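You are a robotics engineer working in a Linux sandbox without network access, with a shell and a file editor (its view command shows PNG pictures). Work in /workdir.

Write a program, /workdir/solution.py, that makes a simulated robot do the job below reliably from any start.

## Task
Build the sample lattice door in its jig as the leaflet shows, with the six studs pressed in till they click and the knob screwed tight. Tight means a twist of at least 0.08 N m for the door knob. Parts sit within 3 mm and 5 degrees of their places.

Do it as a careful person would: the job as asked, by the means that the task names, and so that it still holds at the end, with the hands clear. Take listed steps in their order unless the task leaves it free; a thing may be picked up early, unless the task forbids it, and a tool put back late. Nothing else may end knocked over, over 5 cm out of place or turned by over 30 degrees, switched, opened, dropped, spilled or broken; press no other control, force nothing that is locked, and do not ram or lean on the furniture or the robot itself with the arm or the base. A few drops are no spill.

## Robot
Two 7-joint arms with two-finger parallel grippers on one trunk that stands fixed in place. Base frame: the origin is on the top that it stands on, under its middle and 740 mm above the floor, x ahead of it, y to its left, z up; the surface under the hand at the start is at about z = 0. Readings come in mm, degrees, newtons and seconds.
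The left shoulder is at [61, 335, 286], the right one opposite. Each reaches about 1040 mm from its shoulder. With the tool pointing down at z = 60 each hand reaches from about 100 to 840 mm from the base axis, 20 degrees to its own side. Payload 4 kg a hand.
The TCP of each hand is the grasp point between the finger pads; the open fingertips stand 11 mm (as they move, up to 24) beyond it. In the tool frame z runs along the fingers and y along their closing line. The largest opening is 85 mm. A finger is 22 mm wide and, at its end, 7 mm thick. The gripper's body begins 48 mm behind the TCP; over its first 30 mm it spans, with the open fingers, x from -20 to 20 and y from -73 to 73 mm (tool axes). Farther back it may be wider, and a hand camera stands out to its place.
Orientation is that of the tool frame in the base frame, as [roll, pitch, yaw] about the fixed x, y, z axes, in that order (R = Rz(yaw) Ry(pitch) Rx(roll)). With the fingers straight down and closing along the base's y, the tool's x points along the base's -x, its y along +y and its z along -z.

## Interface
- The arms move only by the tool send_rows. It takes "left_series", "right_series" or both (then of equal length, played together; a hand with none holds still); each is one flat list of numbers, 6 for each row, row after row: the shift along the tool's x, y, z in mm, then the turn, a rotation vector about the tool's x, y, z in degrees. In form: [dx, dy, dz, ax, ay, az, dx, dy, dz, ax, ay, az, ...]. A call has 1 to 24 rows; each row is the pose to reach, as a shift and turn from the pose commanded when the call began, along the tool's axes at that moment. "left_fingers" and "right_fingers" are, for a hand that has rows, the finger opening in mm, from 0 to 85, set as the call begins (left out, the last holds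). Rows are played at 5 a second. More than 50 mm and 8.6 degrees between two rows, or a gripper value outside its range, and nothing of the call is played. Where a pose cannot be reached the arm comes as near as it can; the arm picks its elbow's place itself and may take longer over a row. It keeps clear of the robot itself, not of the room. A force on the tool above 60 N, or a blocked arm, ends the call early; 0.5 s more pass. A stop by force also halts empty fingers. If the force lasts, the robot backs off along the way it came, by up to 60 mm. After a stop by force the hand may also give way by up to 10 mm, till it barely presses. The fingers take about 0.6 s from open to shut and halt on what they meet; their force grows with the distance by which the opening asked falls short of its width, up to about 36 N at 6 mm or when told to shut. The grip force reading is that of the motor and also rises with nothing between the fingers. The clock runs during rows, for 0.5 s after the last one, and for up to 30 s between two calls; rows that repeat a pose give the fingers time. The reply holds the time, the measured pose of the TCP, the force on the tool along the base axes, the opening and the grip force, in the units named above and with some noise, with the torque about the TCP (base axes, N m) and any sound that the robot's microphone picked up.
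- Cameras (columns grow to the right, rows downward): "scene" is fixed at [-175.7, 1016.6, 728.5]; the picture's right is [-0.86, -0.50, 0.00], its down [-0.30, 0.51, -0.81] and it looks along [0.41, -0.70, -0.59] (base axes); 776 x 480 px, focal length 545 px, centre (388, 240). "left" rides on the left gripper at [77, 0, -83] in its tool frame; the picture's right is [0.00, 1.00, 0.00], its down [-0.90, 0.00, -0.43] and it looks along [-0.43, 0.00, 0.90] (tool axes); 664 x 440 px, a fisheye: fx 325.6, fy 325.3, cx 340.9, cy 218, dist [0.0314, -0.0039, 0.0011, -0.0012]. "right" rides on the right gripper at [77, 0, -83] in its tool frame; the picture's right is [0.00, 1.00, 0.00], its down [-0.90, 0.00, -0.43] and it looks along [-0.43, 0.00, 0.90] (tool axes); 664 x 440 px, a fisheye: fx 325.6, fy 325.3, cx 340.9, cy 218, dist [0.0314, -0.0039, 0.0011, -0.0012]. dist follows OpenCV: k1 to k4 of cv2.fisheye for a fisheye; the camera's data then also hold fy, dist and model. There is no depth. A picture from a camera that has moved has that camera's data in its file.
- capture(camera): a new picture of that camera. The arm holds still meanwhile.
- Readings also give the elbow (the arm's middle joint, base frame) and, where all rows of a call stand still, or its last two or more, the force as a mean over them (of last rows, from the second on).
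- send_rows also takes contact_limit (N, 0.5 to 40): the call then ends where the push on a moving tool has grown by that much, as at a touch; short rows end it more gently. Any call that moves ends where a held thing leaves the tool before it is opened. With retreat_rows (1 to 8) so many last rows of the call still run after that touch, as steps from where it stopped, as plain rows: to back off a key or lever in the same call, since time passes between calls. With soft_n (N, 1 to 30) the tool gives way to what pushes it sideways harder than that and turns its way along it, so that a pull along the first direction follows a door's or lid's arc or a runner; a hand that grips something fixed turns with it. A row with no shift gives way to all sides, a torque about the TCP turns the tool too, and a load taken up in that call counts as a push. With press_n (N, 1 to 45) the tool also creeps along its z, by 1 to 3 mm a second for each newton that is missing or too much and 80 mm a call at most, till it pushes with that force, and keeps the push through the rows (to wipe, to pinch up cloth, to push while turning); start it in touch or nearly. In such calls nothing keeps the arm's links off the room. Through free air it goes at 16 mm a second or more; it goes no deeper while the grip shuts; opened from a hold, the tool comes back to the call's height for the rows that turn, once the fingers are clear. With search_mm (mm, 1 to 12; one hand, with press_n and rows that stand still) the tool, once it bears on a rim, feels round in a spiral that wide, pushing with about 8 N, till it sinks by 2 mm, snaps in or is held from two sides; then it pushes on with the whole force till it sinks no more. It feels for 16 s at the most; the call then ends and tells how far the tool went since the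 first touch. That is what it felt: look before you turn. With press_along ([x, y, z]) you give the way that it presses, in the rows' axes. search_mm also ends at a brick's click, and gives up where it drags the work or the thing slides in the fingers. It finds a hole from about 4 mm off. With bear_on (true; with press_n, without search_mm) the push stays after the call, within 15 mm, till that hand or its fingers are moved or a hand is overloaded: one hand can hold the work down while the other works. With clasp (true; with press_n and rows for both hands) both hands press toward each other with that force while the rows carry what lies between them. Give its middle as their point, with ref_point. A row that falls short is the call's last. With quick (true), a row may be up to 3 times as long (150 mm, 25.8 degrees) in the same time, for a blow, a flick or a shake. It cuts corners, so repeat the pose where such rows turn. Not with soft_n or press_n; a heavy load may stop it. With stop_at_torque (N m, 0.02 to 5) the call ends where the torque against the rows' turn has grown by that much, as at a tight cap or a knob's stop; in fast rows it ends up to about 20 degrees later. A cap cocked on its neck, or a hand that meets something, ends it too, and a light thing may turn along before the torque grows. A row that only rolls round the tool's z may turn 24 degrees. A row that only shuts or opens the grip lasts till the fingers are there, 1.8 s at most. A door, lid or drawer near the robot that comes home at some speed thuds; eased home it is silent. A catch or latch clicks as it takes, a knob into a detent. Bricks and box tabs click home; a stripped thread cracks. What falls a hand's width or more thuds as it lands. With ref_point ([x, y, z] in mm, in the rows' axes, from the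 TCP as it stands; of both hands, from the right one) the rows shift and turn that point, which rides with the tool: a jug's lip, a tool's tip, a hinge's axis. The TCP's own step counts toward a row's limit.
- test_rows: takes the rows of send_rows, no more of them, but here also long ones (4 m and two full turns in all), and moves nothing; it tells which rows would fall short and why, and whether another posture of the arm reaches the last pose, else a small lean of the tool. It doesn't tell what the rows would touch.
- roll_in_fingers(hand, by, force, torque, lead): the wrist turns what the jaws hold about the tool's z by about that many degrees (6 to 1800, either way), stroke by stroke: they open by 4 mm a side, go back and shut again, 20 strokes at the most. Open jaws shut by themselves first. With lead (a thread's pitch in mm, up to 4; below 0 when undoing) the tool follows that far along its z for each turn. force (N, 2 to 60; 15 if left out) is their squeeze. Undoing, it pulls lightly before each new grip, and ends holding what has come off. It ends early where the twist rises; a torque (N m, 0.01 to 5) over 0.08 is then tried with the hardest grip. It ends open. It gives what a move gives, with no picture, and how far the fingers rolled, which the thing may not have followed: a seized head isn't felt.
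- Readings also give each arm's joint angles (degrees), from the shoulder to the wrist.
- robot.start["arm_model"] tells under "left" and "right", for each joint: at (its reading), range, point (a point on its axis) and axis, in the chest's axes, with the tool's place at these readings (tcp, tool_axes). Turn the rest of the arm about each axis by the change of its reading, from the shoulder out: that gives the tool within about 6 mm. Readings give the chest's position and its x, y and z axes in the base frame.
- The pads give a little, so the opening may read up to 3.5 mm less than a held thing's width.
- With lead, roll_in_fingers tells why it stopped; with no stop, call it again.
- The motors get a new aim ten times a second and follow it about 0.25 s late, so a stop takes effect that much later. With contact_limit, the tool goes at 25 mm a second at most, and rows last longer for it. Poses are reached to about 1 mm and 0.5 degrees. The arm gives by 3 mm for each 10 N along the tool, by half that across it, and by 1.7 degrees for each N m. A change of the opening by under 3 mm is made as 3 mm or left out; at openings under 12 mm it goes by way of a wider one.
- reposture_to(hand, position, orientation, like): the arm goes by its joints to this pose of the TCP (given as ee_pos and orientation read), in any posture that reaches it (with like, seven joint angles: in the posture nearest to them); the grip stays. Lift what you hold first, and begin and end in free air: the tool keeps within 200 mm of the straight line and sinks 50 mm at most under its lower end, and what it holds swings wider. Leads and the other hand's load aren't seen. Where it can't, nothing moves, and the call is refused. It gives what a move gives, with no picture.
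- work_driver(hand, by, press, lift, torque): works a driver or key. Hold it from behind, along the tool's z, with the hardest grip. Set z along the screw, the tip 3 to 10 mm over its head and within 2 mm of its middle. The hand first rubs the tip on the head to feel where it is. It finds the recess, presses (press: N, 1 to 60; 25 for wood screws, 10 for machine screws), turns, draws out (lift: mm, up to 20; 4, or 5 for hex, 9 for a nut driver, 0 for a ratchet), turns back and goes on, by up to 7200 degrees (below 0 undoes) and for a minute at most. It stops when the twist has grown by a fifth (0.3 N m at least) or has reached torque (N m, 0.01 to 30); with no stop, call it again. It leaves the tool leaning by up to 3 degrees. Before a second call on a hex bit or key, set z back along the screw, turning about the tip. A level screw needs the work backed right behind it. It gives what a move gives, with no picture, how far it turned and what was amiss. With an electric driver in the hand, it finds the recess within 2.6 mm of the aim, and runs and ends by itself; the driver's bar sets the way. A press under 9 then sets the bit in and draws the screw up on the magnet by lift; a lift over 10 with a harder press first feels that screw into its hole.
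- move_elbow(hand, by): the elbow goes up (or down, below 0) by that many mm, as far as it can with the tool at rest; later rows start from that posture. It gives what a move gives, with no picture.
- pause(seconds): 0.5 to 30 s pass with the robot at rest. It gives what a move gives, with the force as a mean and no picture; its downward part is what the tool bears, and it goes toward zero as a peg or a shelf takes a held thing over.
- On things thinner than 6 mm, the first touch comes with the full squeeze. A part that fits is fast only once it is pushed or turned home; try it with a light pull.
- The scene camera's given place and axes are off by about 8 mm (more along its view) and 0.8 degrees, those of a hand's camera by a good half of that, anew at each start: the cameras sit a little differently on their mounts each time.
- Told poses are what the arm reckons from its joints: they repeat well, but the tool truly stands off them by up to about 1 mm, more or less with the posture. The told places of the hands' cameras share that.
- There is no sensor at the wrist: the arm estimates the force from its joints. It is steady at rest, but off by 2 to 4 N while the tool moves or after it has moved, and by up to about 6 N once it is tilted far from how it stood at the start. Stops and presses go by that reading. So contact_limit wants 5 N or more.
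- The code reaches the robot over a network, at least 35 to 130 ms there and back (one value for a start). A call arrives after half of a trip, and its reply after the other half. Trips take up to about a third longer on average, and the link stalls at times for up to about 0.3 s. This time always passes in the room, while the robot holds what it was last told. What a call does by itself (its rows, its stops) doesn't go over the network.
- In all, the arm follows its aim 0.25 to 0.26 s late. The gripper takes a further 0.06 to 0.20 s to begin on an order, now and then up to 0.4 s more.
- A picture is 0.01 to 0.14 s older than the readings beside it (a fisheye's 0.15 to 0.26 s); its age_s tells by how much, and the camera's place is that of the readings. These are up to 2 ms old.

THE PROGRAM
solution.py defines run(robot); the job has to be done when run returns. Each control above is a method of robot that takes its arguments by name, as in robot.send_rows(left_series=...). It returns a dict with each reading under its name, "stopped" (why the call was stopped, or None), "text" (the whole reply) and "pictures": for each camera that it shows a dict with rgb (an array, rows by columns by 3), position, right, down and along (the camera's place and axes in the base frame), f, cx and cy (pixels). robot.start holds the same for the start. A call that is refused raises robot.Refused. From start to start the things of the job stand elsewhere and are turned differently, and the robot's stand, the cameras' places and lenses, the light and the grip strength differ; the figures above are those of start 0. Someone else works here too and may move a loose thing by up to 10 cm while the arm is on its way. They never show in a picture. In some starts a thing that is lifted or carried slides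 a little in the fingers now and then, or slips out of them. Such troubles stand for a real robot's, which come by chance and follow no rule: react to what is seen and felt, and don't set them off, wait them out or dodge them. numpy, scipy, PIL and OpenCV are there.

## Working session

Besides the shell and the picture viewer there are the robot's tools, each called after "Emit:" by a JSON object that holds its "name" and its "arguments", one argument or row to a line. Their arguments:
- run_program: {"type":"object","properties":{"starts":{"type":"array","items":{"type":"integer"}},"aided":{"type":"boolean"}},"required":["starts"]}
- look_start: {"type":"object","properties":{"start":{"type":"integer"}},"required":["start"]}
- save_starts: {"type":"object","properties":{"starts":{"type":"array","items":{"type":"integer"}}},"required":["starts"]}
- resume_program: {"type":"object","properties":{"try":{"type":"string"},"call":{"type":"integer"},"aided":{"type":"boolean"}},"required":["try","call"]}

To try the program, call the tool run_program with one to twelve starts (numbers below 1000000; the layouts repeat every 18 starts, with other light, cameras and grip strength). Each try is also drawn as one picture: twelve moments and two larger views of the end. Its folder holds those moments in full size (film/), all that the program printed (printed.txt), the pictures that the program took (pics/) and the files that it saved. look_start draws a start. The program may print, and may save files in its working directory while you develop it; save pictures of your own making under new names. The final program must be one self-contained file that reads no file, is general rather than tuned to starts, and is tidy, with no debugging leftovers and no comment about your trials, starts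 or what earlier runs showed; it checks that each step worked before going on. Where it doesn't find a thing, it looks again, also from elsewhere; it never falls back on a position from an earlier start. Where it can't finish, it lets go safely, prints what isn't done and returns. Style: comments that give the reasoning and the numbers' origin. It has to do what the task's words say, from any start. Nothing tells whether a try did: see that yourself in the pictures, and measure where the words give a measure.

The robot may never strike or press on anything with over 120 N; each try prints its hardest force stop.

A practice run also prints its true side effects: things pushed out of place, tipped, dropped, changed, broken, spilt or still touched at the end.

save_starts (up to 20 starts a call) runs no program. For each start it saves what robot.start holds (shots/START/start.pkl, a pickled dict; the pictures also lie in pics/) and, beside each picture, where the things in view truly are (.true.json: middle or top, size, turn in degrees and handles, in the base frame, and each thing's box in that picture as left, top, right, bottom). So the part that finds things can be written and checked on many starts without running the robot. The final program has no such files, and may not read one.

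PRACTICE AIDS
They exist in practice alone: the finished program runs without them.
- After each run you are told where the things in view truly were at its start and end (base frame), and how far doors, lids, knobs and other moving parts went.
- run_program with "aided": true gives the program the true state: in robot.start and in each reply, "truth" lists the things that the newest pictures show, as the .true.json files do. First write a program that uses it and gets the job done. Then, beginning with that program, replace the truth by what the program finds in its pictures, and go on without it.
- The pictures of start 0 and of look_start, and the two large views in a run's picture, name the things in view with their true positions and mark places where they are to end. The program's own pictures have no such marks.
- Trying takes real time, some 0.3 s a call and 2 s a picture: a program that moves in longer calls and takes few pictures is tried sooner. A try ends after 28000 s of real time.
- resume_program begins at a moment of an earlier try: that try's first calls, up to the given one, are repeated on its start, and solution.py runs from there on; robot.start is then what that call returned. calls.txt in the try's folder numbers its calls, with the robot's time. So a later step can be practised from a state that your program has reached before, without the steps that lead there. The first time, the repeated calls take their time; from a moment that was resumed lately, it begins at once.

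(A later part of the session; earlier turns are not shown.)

```bash
cd /workdir && wc -l src/*.py dev/*.py dev/*.sh && cat src/i_job.py
```

```text
    91 src/a_geometry.py
   188 src/b_shapes.py
   280 src/c_sight.py
   151 src/d_finding.py
    88 src/e_solids.py
   229 src/f_arms.py
   228 src/g_bench.py
   151 src/h_planning.py
   342 src/i_job.py
    36 dev/base0.py
    40 dev/base1.py
     5 dev/build.py
    22 dev/dbg.py
    11 dev/ex1.py
    14 dev/ex2.py
    38 dev/ex3.py
    22 dev/ex4.py
    29 dev/ex5.py
    17 dev/fake.py
    29 dev/kin0.py
    25 dev/lib.py
    31 dev/m1.py
    11 dev/m2.py
    70 dev/m3.py
    88 dev/meas.py
    12 dev/plot.py
     6 dev/r_survey.py
    23 dev/r_x5.py
     7 dev/t1.py
    13 dev/t10.py
    30 dev/t11.py
    10 dev/t11b.py
    14 dev/t12.py
     8 dev/t13.py
    20 dev/t14.py
     7 dev/t15.py
     8 dev/t16.py
    11 dev/t17.py
    16 dev/t2.py
    21 dev/t3.py
    34 dev/t4.py
    11 dev/t5.py
    18 dev/t6.py
    19 dev/t7.py
    19 dev/t8.py
    21 dev/t9.py
    35 dev/vis0.py
    16 dev/x1.py
    36 dev/x2.py
    39 dev/x3.py
    46 dev/x4.py
   100 dev/xb.py
     3 dev/dry.sh
     3 dev/lg.sh
     2 dev/mv.sh
  2844 total


# ---------------------------------------------------------------------------
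# The job
# ---------------------------------------------------------------------------

class Seat:
    """A part's place in the door's frame.  depth: how far it sinks between other things on its way there."""

    def __init__(self, kind, pose, depth, turns=(0,)):
        self.kind, self.pose, self.depth, self.turns = kind, pose, depth, turns
        self.thing = None


def leaflet_steps():
    """The seats, step by step as the leaflet numbers them (its step 1 is the jig itself)."""
    either, any_way = (0, 180), range(0, 360, 15)
    return [
        [Seat("hinge stile", at(y=STILE_Y), 4), Seat("lock stile", at(y=-STILE_Y), 4)],
        [Seat(kind, flat(x, 0, 90), 10) for kind, x in zip(("kick rail", "lock rail", "head rail"), RAIL_X)],
        [Seat("stud", at(x, y, FRAME_TOP), STUD_SHANK, any_way) for y in (STILE_Y, -STILE_Y) for x in RAIL_X],
        [Seat("muntin", at(PANEL_X, 0, LAP_FLOOR), 10, either)],
        [Seat("panel", at(PANEL_X, y, LAP_FLOOR), 12, either) for y in (32.5, -32.5)],
        [Seat("long bar", at(LATTICE_X, y, LAP_FLOOR), 10, either) for y in BAR_Y],
        [Seat("short bar", flat(x, 0, 90, LAP_FLOOR), 12, either) for x in BAR_X],
        [Seat("knob", at(PIN_X, PIN_Y - STILE_Y, FRAME_TOP), PIN_TOP - FRAME_TOP, range(0, 360, 30))],
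    ]


IN_HAND = (4, 0.5, 3, 0.5, 3, 0.7)  # the pads fix a thing across them; along them it may slide and tip


class Job(Planner):
    def __init__(self, robot):
        super().__init__(robot)
        self.steps = leaflet_steps()
        self.held = None  # the plan whose thing is in the fingers

    def poses_in(self, seat):
        upright = inverse(STUD_AXIS) if seat.kind == "stud" else at()
        return [self.door @ seat.pose @ rz(turn) @ upright for turn in seat.turns]

    def goals_for(self, seat):
        """Where the fingers let go: a stud hangs with the pads' lowest corner 2 mm over the rail."""
        return [raised(pose, 9.5 * (seat.kind == "stud")) for pose in self.poses_in(seat)]

    # --- Looking closely

    def align(self, picture, *hiding):
        """Correct the camera's place by the jig and the door, so that things are measured against the door."""
        picture.slack.expect(at(), (1.5, 1.5, 1.5, 0.3, 0.3, 0.3))
        door = [self.jig] + [thing for thing in self.fitted if isinstance(thing.shape, Blocks)]
        refine([picture], door, [picture.slack], self.things + list(hiding), (6, 4, 3, 2, 2))
        trace("aligned", step_between(at(), picture.slack.pose).round(2).tolist())  # DBG

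    def inspect(self, thing, picture, kinds):
        """Measure a loose thing and its neighbours anew, for someone may have moved them.  False if it is gone."""
        self.take_stock([picture])
        if thing not in self.loose:
            return False
        for other in sorted(self.loose, key=lambda other: other is thing):
            if other is thing or solids_of([other]).gap(solids_of([thing]), 40) < 40:
                rest = [entry for entry in self.things if entry is not other]
                seen, quality = identify([picture], FAMILY_OF[other.kind], other.pose, rest,
                                         kinds if other is thing else [other.kind])
                trace("inspected", seen.kind, step_between(other.pose, seen.pose), quality)  # DBG
                if quality > SURE and (other is thing or seen.pose[:3, 0] @ other.pose[:3, 0] > 0):
                    other.kind = seen.kind
                    other.expect(seen.pose, ON_BENCH)
        if quality <= SURE:
            self.loose.remove(thing)
        return quality > SURE

    def measure_held(self, plan):
        """The held thing's pose against the door, from one picture that shows them both."""
        arm, thing = plan.arm, plan.thing
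        picture = arm.picture()
        thing.expect(arm.pose @ plan.in_hand, IN_HAND)
        self.align(picture, thing)
        tool = picture.told @ picture.slack.pose @ inverse(arm.camera)
        thing.expect(tool @ plan.in_hand, IN_HAND)
        search([picture], thing, (), (7, 0, 6, 0, 6, 0))
        refine([picture], [thing], [thing], (), (3, 2, 2))
        quality, _ = agreement([picture], thing, ())
        trace("in hand", step_between(inverse(plan.grasp.pose), inverse(tool) @ thing.pose).round(2).tolist(), quality)  # DBG
        if quality < 0.25:
            thing.pose = thing.expected
        plan.in_hand = inverse(tool) @ thing.pose
        return thing.pose

    def misfit(self, thing, picture):
        """How far the worst corner of a thing that was let go lies from its seat, and how well it is seen."""
        self.align(picture, thing)
        seen = Thing(thing.kind, thing.pose, (1.5, 1.5, 3, 1, 2, 1))
        search([picture], seen, self.things, (2, 2, 6, 0, 4, 0))
        refine([picture], [seen], [seen], self.things, (3, 2, 2))
        quality, _ = agreement([picture], seen, self.things)
        error = length(seen.corners - thing.corners).max()
        trace("misfit", thing.kind, step_between(thing.pose, seen.pose).round(2).tolist(), error, quality)  # DBG
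        return error, quality, seen

    # --- Taking and carrying

    def choose(self, seats, things):
        """The easiest plan that brings one of the things to one of the seats; its seat is None for a detour."""
        options = []
        for thing in things:
            seat = next((seat for seat in seats if seat.kind == thing.kind), None)
            seat = seat or next((seat for seat in seats if seat.kind in FAMILY_OF[thing.kind].kinds), None)
            if seat:
                thing.kind = seat.kind
                options.append((self.options(thing, self.goals_for(seat), grasps_for(thing.kind, True)), thing, seat))
        options.sort(key=lambda entry: entry[0][0][0] if entry[0] else math.inf)
        for plans, thing, seat in options:
            plan = self.first_passable(plans)
            if plan:
                return plan, seat
        for _, thing, seat in options:
            plan = self.plan_by_way_of_bench(thing, self.goals_for(seat))
            if plan:
                return plan, None
        raise Mishap(f"no arm can take a {seats[0].kind} to its place" if options else f"no {seats[0].kind} is to be seen")

    def pick(self, plan):
        arm, thing = plan.arm, plan.thing
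        arm.arrive(raised(plan.pick, 22), 20, opening=plan.opening)
        arm.move(plan.pick, 5, contact_limit=7)
        if arm.pose[2, 3] > plan.pick[2, 3] + 2:
            raise Mishap(f"the fingers met something on their way down to the {thing.kind}")
        arm.set_fingers(0)
        if abs(arm.width - plan.grasp.width) > 3.5:
            arm.set_fingers(plan.opening)
            raise Mishap(f"the fingers did not close on the {thing.kind} as they should")
        self.loose.remove(thing)
        self.held = plan
        self.carry(rows_between(arm.aim, plan.over_pick, 15))

    def carry(self, rows):
        self.held.arm.glide(rows)
        if abs(self.held.arm.width - self.held.grasp.width) > 4.5:
            raise Mishap(f"the {self.held.thing.kind} is no longer held")

    def carry_over(self, plan):
        arm = plan.arm
        # Gently, so that a part that slips out of the fingers does not tumble far.
        route = arm.route(arm.joints, arm.aim, plan.over_place, plan.carried, self.obstacles(arm), 32)
        if not route:
            raise Mishap(f"there is no way for the {plan.thing.kind}")
        self.carry(route[0])

    def let_go(self, plan, spare=6):
        arm = plan.arm
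        arm.set_fingers(plan.grasp.width + spare)
        self.held = None
        arm.glide(rows_between(arm.aim, raised(arm.aim, 16), 6))
        arm.glide(rows_between(arm.aim, plan.over_place, 25), opening=plan.wide)

    def lay_down(self, plan):
        arm = plan.arm
        arm.move(raised(plan.place, 14), 20)
        arm.move(raised(plan.place, -2), 3, contact_limit=5)
        self.let_go(plan, 8)
        plan.thing.expect(plan.goal, ON_BENCH)
        self.loose.append(plan.thing)

    # --- Fitting

    def line_up(self, plan, clear):
        """Bring the held thing to that height over its goal, by sight.  Gives the aim that puts it at the goal."""
        arm = plan.arm
        for final in (False, False, True):
            seen = self.measure_held(plan)
            change = step_between(seen, raised(plan.goal, clear))
            aim = plan.goal @ inverse(seen) @ arm.aim
            plan.level = (plan.goal @ inverse(seen) @ arm.pose)[2, 3]
            self.carry(rows_between(arm.aim, raised(aim, clear), 12))
            if length(change[:3]) < 1.2 and length(change[3:]) < 1:
                break
        return aim

    def wiggle(self, plan, reach, force):
        """Press lightly and go round in a widening spiral, so that the part drops in as it passes its place."""
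        start, rows = plan.arm.aim, []
        for i in range(24):
            radius, angle = reach * min(1, (i + 3) / 12) * (i < 22), i * 2 * math.pi / 7
            sway = flat(radius * math.cos(angle), radius * math.sin(angle), radius / 4 * math.sin(i * 1.4))
            rows.append(at(*plan.goal[:3, 3]) @ sway @ at(*-plan.goal[:3, 3]) @ start)
        plan.arm.press(force, rows)

    def insert(self, plan, seat):
        """Lower a wooden part into its laps or pockets, which leave it about 0.4 mm all round."""
        arm = plan.arm
        for attempt in range(4):
            aim = self.line_up(plan, seat.depth + 5)
            arm.move(raised(aim, -2), 2.5, contact_limit=5)
            trace("lowered", arm.pose[2, 3] - plan.level)  # DBG
            if arm.pose[2, 3] > plan.level + 1:
                self.wiggle(plan, 1.5 + attempt / 2, 6)
                trace("wiggled", arm.pose[2, 3] - plan.level)  # DBG
            if arm.pose[2, 3] < plan.level + 1.5:
                return self.let_go(plan, 4.5)
            self.carry(rows_between(arm.aim, raised(arm.aim, seat.depth + 6), 6))
        raise Mishap(f"the {seat.kind} does not go into its place")

    def insert_stud(self, plan):
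        """The stud's point leads it in from 1.5 mm off; failing that, try round about."""
        arm = plan.arm
        for shift in ((0, 0), (0, 0), (1.5, 0), (-1.5, 0), (0, 1.5), (0, -1.5)):
            aim = at(*shift) @ self.line_up(plan, 14)
            arm.move(aim, 2.5, contact_limit=5)
            trace("stud lowered", arm.pose[2, 3] - plan.level)  # DBG
            if arm.pose[2, 3] < plan.level + 2.5:
                return self.let_go(plan, 10)
            self.carry(rows_between(arm.aim, raised(arm.aim, 9), 5))
        raise Mishap("the stud does not find its hole")

    def fit_next(self, seats):
        family = FAMILY_OF[seats[0].kind]
        if not any(thing.kind in family.kinds for thing in self.loose):
            self.seek([family], self.last_place)
        plan, seat = self.choose(seats, self.loose)
        thing, self.last_place = plan.thing, plan.thing.place
        trace("PLAN", thing.kind, plan.arm.name, "seat" if seat else "detour", thing.place, plan.grasp.pose[:3, 3], plan.grasp.cost)  # DBG
        self.go(plan.arm, plan.approach, plan.wide)
        if not self.inspect(thing, plan.arm.picture(), sorted({seat.kind for seat in seats})):
            raise Mishap(f"the {thing.kind} is not where it was")
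        plan, seat = self.choose(seats, [thing])
        self.go(plan.arm, plan.approach, plan.wide)
        self.pick(plan)
        self.carry_over(plan)
        if not seat:
            return self.lay_down(plan)
        if seat.kind == "stud":
            self.insert_stud(plan)
        elif seat.kind == "knob":
            self.screw_on(plan, seat)
        else:
            self.insert(plan, seat)
        thing.expect(raised(plan.goal, -9.5 * (seat.kind == "stud")), (0,) * 6)
        error, quality, seen = self.misfit(thing, plan.arm.picture())
        seat.thing = thing
        self.fitted.append(thing)

    # --- Studs and knob

    def upright_over(self, point, opening, tilts):
        """Bring an empty hand, as upright as it can be there, to 30 mm over its fingertips' touching the point."""
        options = []
        for arm, tilt, turn in itertools.product(self.arms, tilts, range(0, 360, 30)):
            pose = at(*point) @ rz(turn) @ DOWN @ ry(tilt) @ at(z=-fingertip(opening))
            strain = self.strain(arm, pose, opening, arm.fixtures + arm.column, 1)
            if strain is not None:
                way = step_between(arm.pose, pose)
                options.append((strain + abs(tilt) + length(way[3:]) / 20 + 12 * (not self.other(arm).parked), arm, pose))
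        for _, arm, pose in sorted(options, key=lambda option: option[0])[:10]:
            if self.travel(arm, raised(pose, 30), opening):
                return arm, pose
        raise Mishap("no arm gets over the spot")

    def press_stud(self, seat):
        """Push the head down with the shut fingertips till it clicks; push fits take 5 to 45 N."""
        arm, pose = self.upright_over(apply(self.door @ seat.pose, (0, 0, STUD_HEAD)), 0, (0, 12, -12, 24, -24))
        arm.arrive(raised(pose, 10), 20, 1.2)
        arm.move(raised(pose, -3), 3, contact_limit=5)
        trace("stud top", arm.pose[2, 3] - pose[2, 3])  # DBG
        for force in (20, 32, 45):
            arm.press(force, [arm.aim] * 7)
            clicked = "heard" in arm.text
            if clicked:
                break
        trace("stud pressed", arm.pose[2, 3] - pose[2, 3], force, clicked)  # DBG
        arm.glide(rows_between(arm.aim, raised(pose, 35), 15))
        return clicked

    def screw_on(self, plan, seat):
        arm = plan.arm
        aim = self.line_up(plan, seat.depth + 4)
        arm.move(aim, 2.5, contact_limit=5)
        trace("knob lowered", arm.pose[2, 3] - plan.level)  # DBG
        arm.press(5, [arm.aim] * 3)
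        upright = arm.pose
        for _ in range(10):
            arm.read(self.robot.roll_in_fingers(hand=arm.name, by=360.0, force=15.0, torque=0.12, lead=1.0))
            arm.aim = arm.pose
            trace_move(arm, upright, {})  # DBG
            arm.picture()  # DBG
            if "stop" in arm.text.split("chest")[-1]:
                break
            arm.arrive(upright)
        self.let_go(plan, 12)

    # --- The whole

    def recover(self):
        """After a mishap: lay down what is still held, and raise the hands clear of the things."""
        plan = self.held
        if plan and abs(plan.arm.width - plan.grasp.width) > 4.5:
            self.held, self.last_place = None, plan.arm.pose[:3, 3] * (1, 1, 0)
            trace("DROPPED", plan.thing.kind, plan.arm.pose[:3, 3])  # DBG
        for arm in self.arms:
            if arm.pose[2, 3] < 95:
                arm.move(raised(arm.aim, 100 - arm.pose[2, 3]), 12)
        if self.held:
            for spot in itertools.islice(self.free_spots(plan.thing, plan.arm.pose[:3, 3]), 60):
                aside = Plan(plan.arm, plan.thing, plan.grasp, plan.opening, spot)
                if plan.arm.ease(aside.place) > 5 and plan.arm.route(
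                        plan.arm.joints, plan.arm.aim, aside.over_place, aside.carried, self.obstacles(plan.arm)):
                    self.carry_over(aside)
                    return self.lay_down(aside)

    def build(self):
        self.first_survey()
        dump(self)  # DBG
        self.last_place = self.jig.place
        for seats in self.steps:
            mishaps = 0
            while any(seat.thing is None for seat in seats):
                try:
                    self.fit_next([seat for seat in seats if seat.thing is None])
                except Mishap as mishap:
                    print("Trying again:", mishap)
                    trace("MISHAP", mishap)  # DBG
                    mishaps += 1
                    self.recover()
                    if mishaps > 4:
                        raise
            if seats[0].kind == "stud":
                for seat in seats:
                    if not self.press_stud(seat):
                        print("A stud did not click")
        self.look(self.door[:3, 3], 220)
        for arm in self.arms:
            self.park(arm)


def run(robot):
    job = Job(robot)
    try:
        job.build()
        print("The door is built.")
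    except Mishap as mishap:
        print("Not finished:", mishap)
```

```bash
cd /workdir && cat src/h_planning.py
```

```text
# ---------------------------------------------------------------------------
# Choosing an arm, a grasp and a way
# ---------------------------------------------------------------------------

CARRY = 55.0  # a carried thing's underside: the pressed studs' heads are the highest things, at 44 mm

# Per kind: its width where it is taken, the fingertips' height above its underside, and the places along it
# where the pads bear on plain wood.  The tips keep above the jig's fences (stiles), the ledges (rails) and
# the frame (panels).
HOLDS = {"hinge stile": (28, 8, (0, 25, -15, 45, 65)), "lock stile": (28, 8, (0, 25, -15, 45, 65)),
         "kick rail": (28, 12, (0, 20, -20, 38, -38, 65, -65)), "lock rail": (28, 12, (0, 20, -20, 38, -38, 65, -65)),
         "head rail": (28, 12, (0, 20, -20, 38, -38, 65, -65)),
         "muntin": (16, 3, (0, 14, -14, 28, -28, 42, -42)), "panel": (29.6, 10, (0, 18, -18)),
         "long bar": (10, 2.5, (0, 21, -21, 43, -43, 66, -66, 86, -86)),
         "short bar": (10, 2.5, (0, 41, -41, 58, -58)), "knob": (24, 15, (0,))}


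class Grasp:
    """The tool's pose in a thing's frame, with the lower corner of the fingertips at the given height.

    With a roll the hand comes down leaning sideways (`taking`); the closing pads then square the thing up.
    """

    def __init__(self, width, tips, x=0.0, y=0.0, turn=0.0, pitch=0.0, cost=0.0, roll=0.0):
        self.width, self.cost = width, cost + abs(pitch) / 2 + 2.5 * abs(roll)
        tip = flat(x, y, turn, tips + 11 * abs(math.sin(math.radians(pitch))))
        self.pose, self.taking = (tip @ rx(lean) @ DOWN @ ry(pitch) @ at(z=-fingertip(width)) for lean in (0, roll))


@functools.lru_cache(None)
def grasps_for(kind, to_fit):
    """to_fit: the thing goes straight into the door, and not just to a handier spot on the bench."""
    if kind == "stud" and to_fit:
        # Leaning toward the head, so that the camera is on top once the stud hangs upright; the pads
        # cover the head's straight part and leave 8 mm or more of the shank free.
        return [Grasp(13.6, 1.3, x, pitch=-lean, cost=lean / 2) for x, lean in ((5.4, 18), (2.0, 30), (-0.3, 45))]
    if kind == "stud":
        leans = list(itertools.product((0, 180), (0, 20, -20, 40, -40, 55, -55)))
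        by_the_head = [Grasp(13.6, 1.3, x, 0, turn, pitch, abs(x - 3)) for x in (3, -4, -8, 12) for turn, pitch in leans]
        by_the_shank = [Grasp(5.6, 1.3, -14, 0, turn, pitch, 40) for turn, pitch in leans if abs(pitch) < 30]
        by_the_ends = [Grasp(28.2, 1.3, -2.1, y, turn + 90 + skew, pitch, 50 + abs(skew) + abs(y))
                       for y in (0, 5, -5) for turn, pitch in leans for skew in (0, 12, -12, 22, -22)
                       if abs(pitch) < 50 and not (pitch and y)]
        return by_the_head + by_the_shank + by_the_ends
    width, tips, places = HOLDS[kind]
    turns = range(0, 360, 30) if kind == "knob" else (0, 180)
    leans = [(pitch, 0) for pitch in (0, 10, -10, 20, -20, 32, -32, 45, -45)] + [(0, 10), (0, -10)] * (width > 25)
    grasps = [Grasp(width, tips, x, 0, turn, pitch, abs(x) / 3, roll) for x in places for turn in turns for pitch, roll in leans]
    if kind == "panel" and not to_fit:
        grasps += [Grasp(63.6, 8, 0, 0, turn + 90, pitch, 10, roll) for turn in turns for pitch, roll in leans]
    return grasps


class Plan:
    def __init__(self, arm, thing, grasp, opening, goal):
        self.arm, self.thing, self.grasp, self.opening, self.goal = arm, thing, grasp, opening, goal
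        self.pick, self.place = thing.pose @ grasp.taking, goal @ grasp.pose
        self.over_pick = raised(self.pick, CARRY - thing.corners[:, 2].min())
        self.over_place = raised(self.place, CARRY - Thing(thing.kind, goal).corners[:, 2].min())
        self.in_hand = inverse(grasp.pose)
        self.carried = hand_solids(grasp.width) + solids(thing.shape.boxes, self.in_hand, 2)
        self.wide, self.approach = max(50, opening), None  # the fingers open wide for a look between them


class Planner(Bench):
    def strain(self, arm, pose, opening, obstacles, least):
        """What it costs to come down to this pose: more near a thing or a joint's limit; None if it can't be done."""
        ease = min(arm.ease(pose), arm.ease(raised(pose, 50)))
        if ease < 2.5:
            return None
        hand = hand_solids(opening).along([pose, raised(pose, 25), raised(pose, 55)])
        gap = hand.gap(obstacles, 4)
        if gap < least or hand.gap(BENCH, 2) < 0.5:
            return None
        return 4 * (4 - gap) + max(0, 12 - ease)

    def options(self, thing, goals, grasps):
        """The plans whose two ends are in reach and clear, the easiest first."""
        things = solids_of(other for other in self.things if other is not thing)
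        options = []
        for arm in self.arms:
            obstacles = arm.fixtures + arm.column + things
            for grasp in grasps:
                pick = thing.pose @ grasp.taking
                # 6 mm on either side of the thing, or 3 mm where its neighbours leave no more.
                for spare in (12, 6):
                    picking = self.strain(arm, pick, grasp.width + spare, obstacles, 1.2)
                    if picking is not None:
                        break
                else:
                    continue
                way = step_between(arm.pose, pick)
                picking += (grasp.cost + 2 * (12 - spare) + length(way[:3]) / 60 + length(way[3:]) / 25
                            + 12 * (not self.other(arm).parked))
                for goal in goals:
                    placing = self.strain(arm, goal @ grasp.pose, grasp.width + 4, obstacles, 0.1)
                    if placing is not None:
                        turning = length(step_between(pick, goal @ grasp.pose)[3:]) / 12
                        options.append((picking + placing / 2 + turning, Plan(arm, thing, grasp, grasp.width + spare, goal)))
        return sorted(options, key=lambda option: option[0])

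    def passable(self, plan, from_here):
        """Whether the arm gets there, down and up, over to the goal and down again, all within its joints' ranges."""
        arm = plan.arm
        obstacles = self.obstacles(arm, plan.thing)
        for plan.approach in self.approaches(arm, plan.over_pick, plan.wide, from_here):
            there = plan.approach[2]
            down = arm.follow(there, rows_between(plan.over_pick, plan.pick))
            over = down and arm.route(there, plan.over_pick, plan.over_place, plan.carried, obstacles)
            down = over and arm.follow(over[1], rows_between(plan.over_place, plan.place))
            if down and arm.links(down[-1]).gap(obstacles) > 0:
                return True
        return False

    def first_passable(self, options, tries=12, from_here=True):
        return next((plan for _, plan in options[:tries] if self.passable(plan, from_here)), None)

    def free_spots(self, thing, near):
        """Poses on the bench where the thing would lie 30 mm clear of all else, nearest first."""
        others = solids_of(other for other in self.things if other is not thing)
        others += MAST + self.room + self.arms[0].column + self.arms[1].column
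        spots = apply(self.jig.pose, grid_of(np.arange(-480, 541, 60), np.arange(-280, 301, 40), (0,)))
        for spot in sorted(spots, key=lambda spot: length(spot - near)):
            for yaw in range(0, 360, 45):
                pose = flat(*spot[:2], yaw_of(thing.pose) + yaw)
                x, y, _ = apply(inverse(self.jig.pose) @ pose, Thing(thing.kind, at()).corners).T
                if x.min() > -515 and y.min() > -350 and solids(thing.shape.boxes, pose, 30).gap(others, 1) > 0:
                    yield pose

    def plan_by_way_of_bench(self, thing, goals):
        """A plan that lays the thing down where some arm can take it as the door needs it."""
        takers = [plan.grasp for _, plan in self.options(thing, [thing.pose], grasps_for(thing.kind, False))]
        takers, stops = list(dict.fromkeys(takers))[:40], []
        self.loose.remove(thing)
        try:
            for spot in itertools.islice(self.free_spots(thing, (thing.place + goals[0][:3, 3]) / 2), 600 * bool(takers)):
                onward = self.options(Thing(thing.kind, spot), goals, grasps_for(thing.kind, True)[:44])
                there = onward and self.options(thing, [spot], takers)
                if there:
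                    stops.append((there[0][0] + 2 * onward[0][0], there, onward))
                    if len(stops) == 30:
                        break
            for _, there, onward in sorted(stops, key=lambda stop: stop[0])[:10]:
                plan = self.first_passable(onward, 3, False) and self.first_passable(there, 3)
                if plan:
                    return plan
        finally:
            self.loose.append(thing)
        return None
```

```bash
cd /workdir && cat src/g_bench.py
```

```text
# ---------------------------------------------------------------------------
# What is known of the bench, and getting about on it
# ---------------------------------------------------------------------------

STOCK = {"hinge stile": 1, "lock stile": 1, "kick rail": 1, "lock rail": 1, "head rail": 1, "stud": 6, "muntin": 1,
         "panel": 2, "long bar": 2, "short bar": 3, "knob": 1, "rack": 1}
SIGHT = at(77, 0, -83) @ ry(-13)  # the line of sight midway between the picture's top and the fingers
SURE = 0.42  # agreement with the pictures: a thing that is there has 0.5 to 0.8, a wrong pose about 0.25


def jig_as_seen(picture, near):
    """Where the jig seems to be to a camera whose own place is still off by some millimetres."""
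    seen = Thing("jig", near, (10, 10, 10, 1, 1, 2))
    search([picture], seen, (), (18, 18, 6, 0, 0, 3))
    refine([picture], [seen], [seen], (), (6, 4, 3, 2))
    return seen


class Bench:
    def __init__(self, robot):
        self.robot = robot
        self.arms = [Arm(robot, name) for name in HANDS]
        self.jig, self.room = None, Solids()
        self.loose, self.fitted = [], []

    @property
    def things(self):
        return [self.jig] + self.fitted + self.loose if self.jig else []

    @property
    def door(self):
        return raised(self.jig.pose, BOARD_TOP)

    def other(self, arm):
        return self.arms[arm is self.arms[0]]

    # --- Getting about

    def furnish(self, leaflet):
        """Note what stands round the jig, and give each arm a rest out to its own side, with the elbow up."""
        self.room = fixtures(self.jig.pose, leaflet)
        for arm in self.arms:
            postures = [np.array([-bearing, 18, 0, 97, 0, 65, 0], float) for bearing in (70, 45, 20, 0, -20)]
            arm.rest = max(postures, key=lambda joints: arm.body(joints).gap(self.room, 15))
        for arm in self.arms:
            # Only one arm is ever away from its rest, so that the other one is a fixture like the rest.
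            arm.fixtures = MAST + self.room + self.other(arm).column + self.other(arm).body(self.other(arm).rest)

    def obstacles(self, arm, without=None):
        """All that the arm keeps clear of in transit, but for its own column."""
        return BENCH + arm.fixtures + solids_of([thing for thing in self.things if thing is not without], 7)

    def park(self, arm):
        if not arm.parked:
            rest = np.r_[arm.rest[:6], np.clip(arm.joints[6], -110, 110)]
            route = arm.route(arm.joints, arm.aim, arm.chain(rest)[0], hand_solids(arm.opening), self.obstacles(arm))
            if not route:
                raise Mishap(f"the {arm.name} arm finds no way to its rest")
            arm.glide(route[0])
            arm.take_posture(rest)
            arm.parked = True

    def approaches(self, arm, goal, opening, from_here=True):
        """Clear ways for the empty hand: from where it is, then anew from rest.  Each is (rest, rows, last posture)."""
        hand, obstacles = hand_solids(max(arm.opening, opening)), self.obstacles(arm)
        route = from_here and arm.route(arm.joints, arm.aim, goal, hand, obstacles)
        if route:
            yield None, *route
        rest = max((np.r_[arm.rest[:6], last] for last in (-130, -65, 0, 65, 130)), key=lambda joints: math.cos(
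            math.radians(arm.polar(goal)[5] - arm.polar(arm.chain(joints)[0])[5])))
        route = arm.route(rest, arm.chain(rest)[0], goal, hand, obstacles)
        if route:
            yield rest, *route

    def go(self, arm, approach, opening):
        rest, rows, _ = approach
        self.park(self.other(arm))
        if rest is not None:
            self.park(arm)
            arm.take_posture(rest)
        arm.parked = False
        arm.glide(rows, opening=opening)

    def travel(self, arm, goal, opening):
        """Take the empty hand to this pose by a way that is clear; False if there is none."""
        approach = next(self.approaches(arm, goal, opening), None)
        if approach:
            self.go(arm, approach, opening)
        return bool(approach)

    def look(self, target, distance, arms=None, twists=range(-135, 136, 45), slants=(0, 22, 42)):
        """A picture of the target from about that far, as steeply as an arm can take it; None if none can."""
        options = []
        for arm, slant, twist in itertools.product(arms or self.arms, slants, twists):
            heading = math.degrees(math.atan2(*(target - arm.shoulder)[1::-1])) + twist
            for side in range(0, 360, 45) if slant else (0,):
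                sight = at(*target) @ rz(side) @ ry(slant) @ rz(heading - side) @ DOWN @ at(z=-distance)
                pose = sight @ inverse(SIGHT)
                if arm.ease(pose) > 8:
                    way = step_between(arm.pose, pose)
                    cost = 2 * slant + length(way[:3]) / 20 + length(way[3:]) / 6 + 30 * (not self.other(arm).parked)
                    options.append((cost, arm, pose, rod(sight[:3, 3], target + unit(sight[:3, 3] - target) * 40, 5)))
        tries = 0
        for _, arm, pose, line in sorted(options, key=lambda option: option[0]):
            fixed = BENCH + arm.fixtures + arm.column
            if tries < 6 and line.gap(fixed) > 0 and hand_solids(85).along(pose).gap(fixed + solids_of(self.things, 8)) > 0:
                tries += 1
                if self.travel(arm, pose, 85):
                    return arm.picture()
        return None

    # --- The first look round

    def find_jig(self):
        """Each arm looks down on the bench before its own shoulder, then to either side of that."""
        pictures = []
        for bearing in (0, 40, -30):
            waiting = self.arms * 2  # one hand may have to make way for the other first
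            while waiting:
                arm = waiting.pop(0)
                route = arm.route(arm.joints, arm.aim, arm.from_polar((bearing, 340, 290, 0, 0, 0)),
                                  hand_solids(85), MAST + self.other(arm).body(self.other(arm).joints))
                if route:
                    waiting = [entry for entry in waiting if entry is not arm]
                    arm.glide(route[0])
                    pictures.append(arm.picture())
            view = TopView(pictures, at(300), 1000, 5)
            for _, pose in view.proposals(JIG_FAMILY, 3, lambda pose: True):
                # 44 mm toward the head there is a white pad, and as far the other way the brown board.
                pose = min((pose, pose @ rz(180)),
                           key=lambda pose: (view.red + view.yellow)[view.under(pose @ at(44), (40, 90))].mean())
                picture = best_pictures(pictures, Thing("jig", pose), 1)[0]
                seen = jig_as_seen(picture, pose)
                if agreement([picture], seen, ())[0] > SURE:
                    self.jig = Thing("jig", flat(*seen.place[:2], yaw_of(seen.pose)), ON_BENCH)
                    # Till it has been seen, the leaflet is taken to stand as near as it ever could.
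                    self.furnish(self.jig.pose @ at(y=170) @ LEAFLET_ON_STAND)
                    return
        raise Mishap("the jig is not to be seen")

    def calibrate(self, arm, pictures):
        """Seen with the hand turned three ways, the jig tells how the camera truly sits on the hand."""
        for twist, along in ((-100, -70), (0, 0), (100, 70)):
            target = apply(self.door, (along * arm.outward, 0, 0))
            picture = self.look(target, 220, [arm], (twist,)) or self.look(target, 320, [arm], (twist,))
            if picture:
                seen = jig_as_seen(picture, self.jig.pose)
                picture.slack.pose = (inverse(picture.told) @ self.jig.pose @ inverse(seen.pose) @ picture.pose
                                      @ inverse(arm.mount.pose))
                pictures.append(picture)
                trace("calibration view", agreement([picture], self.jig, ())[0])  # DBG
        self.adjust(pictures, [self.jig])

    def adjust(self, pictures, things):
        """Fit things, cameras and the arms' slack to all these pictures at once."""
        free = things + [arm.mount for arm in self.arms] + [picture.slack for picture in pictures]
        refine(pictures, things, free, self.things)
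        self.jig.pose = flat(*self.jig.place[:2], yaw_of(self.jig.pose), self.jig.place[2])
        trace("mounts", *(step_between(at(), arm.mount.pose) for arm in self.arms), self.jig.place)  # DBG

    def survey_spots(self):
        """Spots whose pictures overlap and cover the bench between the two neighbouring kits."""
        return [apply(self.jig.pose, (x, y, 0)) for i, x in enumerate((-440, -150, 150, 440))
                for y in (-170, 130)[::1 if i % 2 else -1]]

    def first_survey(self):
        self.find_jig()
        close, wide = [], []
        for arm in self.arms:
            self.calibrate(arm, close)
            spots = [spot for spot in self.survey_spots() if arm.outward * spot[1] > 0]
            wide += [self.look(spot, 310, [arm]) or self.look(spot, 310) for spot in spots[::-arm.outward]]
        pictures = close + [picture for picture in wide if picture]
        leaflet = fit_leaflet(pictures, self.take_stock(pictures).leaflet_foot())
        self.furnish(leaflet)
        self.leaflet = leaflet  # DBG
        self.adjust(pictures, [self.jig] + [thing for thing in self.loose if isinstance(thing.shape, Blocks)])
        self.seek(FAMILIES, self.jig.place, pictures)

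    # --- Keeping track of the loose things

    def missing(self, family):
        known = sum(thing.kind in family.kinds for thing in self.loose + self.fitted)
        return sum(STOCK[kind] for kind in family.kinds) - known

    def within_job(self, pose):
        x, y, _ = apply(inverse(self.jig.pose), pose[:3, 3])
        return -550 < x < 640 and -420 < y < 400

    def take_stock(self, pictures):
        """Forget the things at whose places these pictures show bare bench, and look for those that are missing."""
        view = TopView(pictures, self.jig.pose, 720, 2)
        for thing in list(self.loose):
            inside = view.under(thing.pose, np.subtract(FAMILY_OF[thing.kind].outline, 3))
            if (view.covered[inside] < 0.3).mean() > 0.4:
                trace("gone", thing.kind, thing.place)  # DBG
                self.loose.remove(thing)
        for thing in self.things:
            view.erase(thing)
        for family in FAMILIES:
            if self.missing(family) > 0:
                fits = [(score, *identify(pictures, family, pose, self.things))
                        for score, pose in view.proposals(family, self.missing(family) + 2, self.within_job)]
                for _, thing, quality in sorted(fits, key=lambda fit: -fit[0] / 2 - fit[2]):
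                    free = solids_of([thing], -2).gap(solids_of(self.loose)) > 0
                    if quality > SURE and free and self.missing(family) > 0:
                        trace("found", thing.kind, thing.place, round(yaw_of(thing.pose), 1), round(quality, 2))  # DBG
                        self.loose.append(thing)
                        view.erase(thing)
        return view

    def seek(self, families, near, pictures=()):
        """Look at each stretch of bench that these pictures show badly, nearest first, till nothing is missing."""
        spots = apply(self.jig.pose, grid_of(np.arange(-500, 600, 60), np.arange(-350, 380, 60), (6,)))
        hidden = self.room + MAST + solids_of([self.jig]) + self.arms[0].column + self.arms[1].column
        spots = [spot for spot in spots if solids([(-1, 1) * 3], at(*spot)).gap(hidden, 1) > 0]
        spots, pictures, counted = np.array(sorted(spots, key=lambda spot: length(spot - near))), list(pictures), 0
        while any(self.missing(family) > 0 for family in families):
            for picture in pictures[counted:]:
                spots = spots[picture.shows(picture.project(spots)) * sharpness(picture, spots) < 0.65]
            if not len(spots):
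                break
            picture, spots, counted = self.look(spots[0], 290), spots[1:], len(pictures)
            if picture:
                pictures.append(picture)
                self.take_stock(pictures)
```

```bash
cd /workdir && cat src/f_arms.py
```

```text
# ---------------------------------------------------------------------------
# The arms
# ---------------------------------------------------------------------------

class Mishap(Exception):
    """A step did not go as planned; the job goes on from what is seen next."""


def rows_between(start, end, shift=46.0, turn=8.2):
    """A straight way in rows of at most that shift and turn (the robot allows 50 mm and 8.6 degrees)."""
    step = step_between(start, end)
    count = max(1, math.ceil(max(length(step[:3]) / shift, length(step[3:]) / turn)))
    return [stepped(start, step * (i + 1) / count) for i in range(count)]


class Arm:
    def __init__(self, robot, name):
        self.robot, self.name = robot, name
        self.outward = 1 if name == "left" else -1
        model, chest = robot.start["arm_model"][name], at(*robot.start["chest position"])
        chest[:3, :3] = np.transpose(robot.start["chest axes"])
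        self.zero, self.limits = np.array(model["at"]), np.array(model["range"], float)
        self.limits[5, 0] = 6  # through a straight wrist the arm would flip into a posture that is hard to leave
        self.points, self.axes = apply(chest, model["point"]), unit(np.array(model["axis"]) @ chest[:3, :3].T)
        self.tool = at(*model["tcp"])
        self.tool[:3, :3] = np.transpose(model["tool_axes"])
        self.tool = chest @ self.tool
        self.shoulder = np.r_[self.points[0, :2], self.points[1, 2]]
        self.upper, self.fore = length(self.points[[3, 5]] - self.points[[1, 3]])
        self.hand = length(self.tool[:3, 3] - self.points[5])
        self.column = rod(self.shoulder * (1, 1, 0), self.shoulder + (0, 0, 50), 48 + 10)
        self.opening = 85
        # The task: a hand camera sits some 5 mm and half a degree off its told place.
        self.mount = Frame(at(), (4, 4, 4, 0.5, 0.5, 0.5))
        self.parked, self.rest = False, None
        self.read(robot.start)
        self.aim = self.pose
        self.camera = inverse(self.pose) @ camera_pose(robot.start["pictures"][name])

    # --- Readings and motion

    def read(self, reply):
        self.pose = at(*reply[f"{self.name}_ee_pos"])
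        self.pose[:3, :3] = Rotation.from_euler("xyz", reply[f"{self.name}_orientation"], degrees=True).as_matrix()
        self.joints = np.array(reply[f"{self.name}_joint angles"], float)
        self.width = reply[f"{self.name}_grip_width"]
        self.text, self.stopped = reply["text"], reply["stopped"]
        self.reply = reply  # DBG

    def play(self, rows, opening=None, **options):
        """Play these poses, and tell whether they ran to their end."""
        if opening is not None:
            options[f"{self.name}_fingers"], self.opening = float(opening), opening
        rows = [row for start, end in zip([self.aim] + rows, rows) for row in rows_between(start, end, 49.0, 8.5)]
        for first in range(0, len(rows), 24):
            series = [float(value) for row in rows[first:first + 24] for value in step_between(self.aim, row)]
            self.read(self.robot.send_rows(**{f"{self.name}_series": series}, **options))
            self.aim = rows[first:first + 24][-1]
            trace_move(self, self.aim, options)  # DBG
            # Rows count from the robot's own aim, which a stop, a press or a limit changes unasked.
            if self.stopped or "press_n" in options or length(self.pose[:3, 3] - self.aim[:3, 3]) > 6:
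                self.aim = self.pose
            if self.stopped:
                break
        return not self.stopped

    def move(self, goal, shift=46.0, **options):
        """Straight to the goal; the repeated row lets the arm, which is 0.25 s late, come to rest."""
        return self.play(rows_between(self.aim, goal, shift) + [goal], **options)

    def glide(self, rows, **options):
        """Rows through free air, where nothing should stop the arm."""
        if not self.play(rows + rows[-1:], **options):
            raise Mishap(f"the {self.name} arm was stopped: {self.stopped}")

    def arrive(self, goal, shift=46.0, within=0.8, **options):
        """Go straight to a pose in free air, and correct what the arm is still off when it has come to rest."""
        self.glide(rows_between(self.aim, goal, shift), **options)
        for attempt in range(4):
            miss = step_between(self.pose, goal)
            if max(length(miss[:3]), 1.5 * length(miss[3:])) < within:
                return
            self.aim = self.pose if attempt % 2 else self.aim
            self.glide(rows_between(self.aim, goal))
        if length(self.pose[:3, 3] - goal[:3, 3]) > within + 1.5:
            raise Mishap(f"the {self.name} arm does not get to its goal")

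    def press(self, force, rows):
        """Play the rows while pushing straight down."""
        self.play(rows, press_n=float(force), press_along=[float(value) for value in -self.aim[2, :3]])

    def set_fingers(self, opening):
        self.play([self.aim], opening)

    def picture(self):
        picture = Picture(self.robot.capture(camera=self.name)["pictures"][self.name], self.mount, self.width)
        self.pose = picture.told @ inverse(self.camera)
        trace_picture(self, picture)  # DBG
        return picture

    def take_posture(self, joints):
        """Aloft, change over to this posture by the joints: a turn in rows also swings the elbow down sideways."""
        if np.abs(joints - self.joints).max() > 12:
            pose = self.chain(joints)[0]
            self.read(self.robot.reposture_to(
                hand=self.name, position=pose[:3, 3].tolist(), like=joints.tolist(),
                orientation=Rotation.from_matrix(pose[:3, :3]).as_euler("xyz", degrees=True).tolist()))
            self.aim = self.pose
            trace_move(self, pose, {"posture": joints.round().tolist()})  # DBG

    # --- Kinematics, from the robot's own arm model

    def chain(self, joints):
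        """The tool's pose, and each joint's point and axis, at these readings."""
        turns = Rotation.from_rotvec(self.axes * (joints - self.zero)[:, None], degrees=True).as_matrix()
        pose, points, axes = at(), [], []
        for point, axis, turn in zip(self.points, self.axes, turns):
            points.append(apply(pose, point))
            axes.append(pose[:3, :3] @ axis)
            pose[:3, :3] = pose[:3, :3] @ turn
            pose[:3, 3] = points[-1] - pose[:3, :3] @ point
        return pose @ self.tool, np.array(points), np.array(axes)

    def links(self, joints):
        """Upper arm and forearm, 50 mm thick round their axes, with 10 mm to spare."""
        points = self.chain(joints)[1]
        return sum((rod(a - 40 * unit(b - a), b + 40 * unit(b - a), 60) for a, b in (points[[1, 3]], points[[3, 5]])),
                   Solids())

    def body(self, joints):
        return self.links(joints) + hand_solids(85).along([self.chain(joints)[0] @ rz(turn) for turn in range(0, 360, 60)])

    def ease(self, pose):
        """Degrees left to the elbow's and the wrist's limits at this pose, with the elbow up."""
        wrist = pose[:3, 3] - self.hand * pose[:3, 2] - self.shoulder
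        cosine = (wrist @ wrist - self.upper ** 2 - self.fore ** 2) / (2 * self.upper * self.fore)
        elbow = math.acos(np.clip(cosine, -1, 1))
        slope = math.atan2(wrist[2], length(wrist[:2])) - math.atan2(self.upper * math.sin(elbow),
                                                                     self.fore + self.upper * cosine)
        forearm = np.r_[unit(wrist[:2]) * math.cos(slope), math.sin(slope)]
        bend = math.degrees(math.acos(np.clip(forearm @ pose[:3, 2], -1, 1)))
        # Nearly stretched, and with the wrist nearly straight, the arm can't move every way.
        return min(self.limits[3, 1] - math.degrees(elbow), math.degrees(elbow) - 12, self.limits[5, 1] - bend, bend - 15)

    def follow(self, joints, rows):
        """The postures in which the robot plays these rows (it takes the least joint motion), or None."""
        postures = []
        for row in rows:
            before = joints
            for _ in range(3):
                pose, points, axes = self.chain(joints)
                error = np.r_[(row - pose)[:3, 3] / 1000, Rotation.from_matrix((row @ inverse(pose))[:3, :3]).as_rotvec()]
                jacobian = np.hstack([np.cross(axes, pose[:3, 3] - points) / 1000, axes]).T
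                joints = joints + np.degrees(
                    jacobian.T @ np.linalg.solve(jacobian @ jacobian.T + 1e-5 * np.eye(6), error))
            spare, had = (np.minimum(q - self.limits[:, 0], self.limits[:, 1] - q) for q in (joints, before))
            # The joints about the arm's length turn out up to some 10 degrees off this forecast.
            if length(error) > 0.005 or np.abs(joints - before).max() > 30 or (
                    (spare < (10, 5, 10, 1.5, 10, 4, 12)) & (spare < had - 0.2)).any():
                return None
            postures.append(joints)
        return postures

    def polar(self, pose):
        """The pose as the wrist's bearing and distance, the TCP's height, and the tool's lean and twist."""
        wrist = pose[:3, 3] - self.hand * pose[:3, 2] - self.shoulder
        bearing = math.degrees(math.atan2(wrist[1], wrist[0]))
        local = rz(-bearing) @ pose
        lean = unit(np.array([local[1, 2], -local[0, 2], 0])) * math.degrees(math.acos(np.clip(-local[2, 2], -1, 1)))
        twist = yaw_of(stepped(at(), np.r_[0, 0, 0, -lean]) @ local)
        return np.array([bearing, length(wrist[:2]), pose[2, 3], lean[0], lean[1], twist])

    def from_polar(self, values):
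        bearing, distance, height, lean_x, lean_y, twist = values
        wrist = flat(*self.shoulder[:2], bearing) @ at(distance)
        pose = stepped(wrist, np.array([0, 0, 0, lean_x, lean_y, 0])) @ rz(twist) @ DOWN @ at(z=self.hand)
        pose[2, 3] = height
        return pose

    def swing(self, corners, shift):
        """Rows through these polar corners, evenly spaced within the limits of a row."""
        rows = []
        for start, end in zip(corners, corners[1:]):
            probes = [self.from_polar(start + (end - start) * part) for part in np.linspace(0, 1, 6)]
            steps = np.array([step_between(a, b) for a, b in zip(probes, probes[1:])])
            count = math.ceil(5 * max(length(steps[:, :3]).max() / shift, length(steps[:, 3:]).max() / 7.8))
            rows += [self.from_polar(start + (end - start) * (i + 1) / count) for i in range(count)]
        return rows

    def route(self, joints, start, end, carried, obstacles, shift=44.0):
        """Rows from start to end that touch nothing, and the posture they end in; None if there are none."""
        # Where it starts within the margin round a thing, it only has to get no nearer.
        everything = obstacles + self.column
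        allowed, for_links = (np.minimum(0, body.gaps(others, 1) - 0.5) for body, others in (
            (carried.along(start), everything), (self.links(joints), obstacles)))
        if (carried.along(end).gaps(everything, 1) < allowed).any():
            return None
        a, goal = self.polar(start), self.polar(end)
        # The twist goes into the last joint, so only one way round may stay within its range.
        twists = sorted((goal[5] + full for full in (-360, 0, 360)), key=lambda twist: abs(twist - a[5]))[:2]
        for twist in twists:
            b, failures = np.r_[goal[:5], twist], 0
            for corners in detours(a, b):
                rows = self.swing(corners, shift) + [end]
                if (carried.along(rows).gaps(everything, 1) < allowed).any():
                    continue
                postures = self.follow(joints, rows)
                if postures and (sum(map(self.links, postures[::-3]), Solids()).gaps(obstacles, 1) >= for_links).all():
                    return rows, postures[-1]
                failures += 1
                if failures == 4:
                    break
        return None


def detours(a, b):
    """Ways between two polar poses, the plainest and lowest first."""
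    yield [a, b]
    for rise, out in sorted(itertools.product((0, 50, 130, 220), (0, -90, 90, -180, 180)),
                            key=lambda detour: 2.5 * detour[0] + abs(detour[1])):
        shift = np.array([0, out, rise, 0, 0, 0])
        yield [a, (a + b) / 2 + shift, b]
        yield [a, a + shift, b + shift, b]
        for part in (0.5, 1, 0):
            # Keep the heading on the way, and do all the turning at one spot.
            spot = (a + (b - a) * part + shift)[:3]
            yield [a] + [np.r_[spot, end[3:5], end[5] + end[0] - spot[0]] for end in (a, b)] + [b]
```

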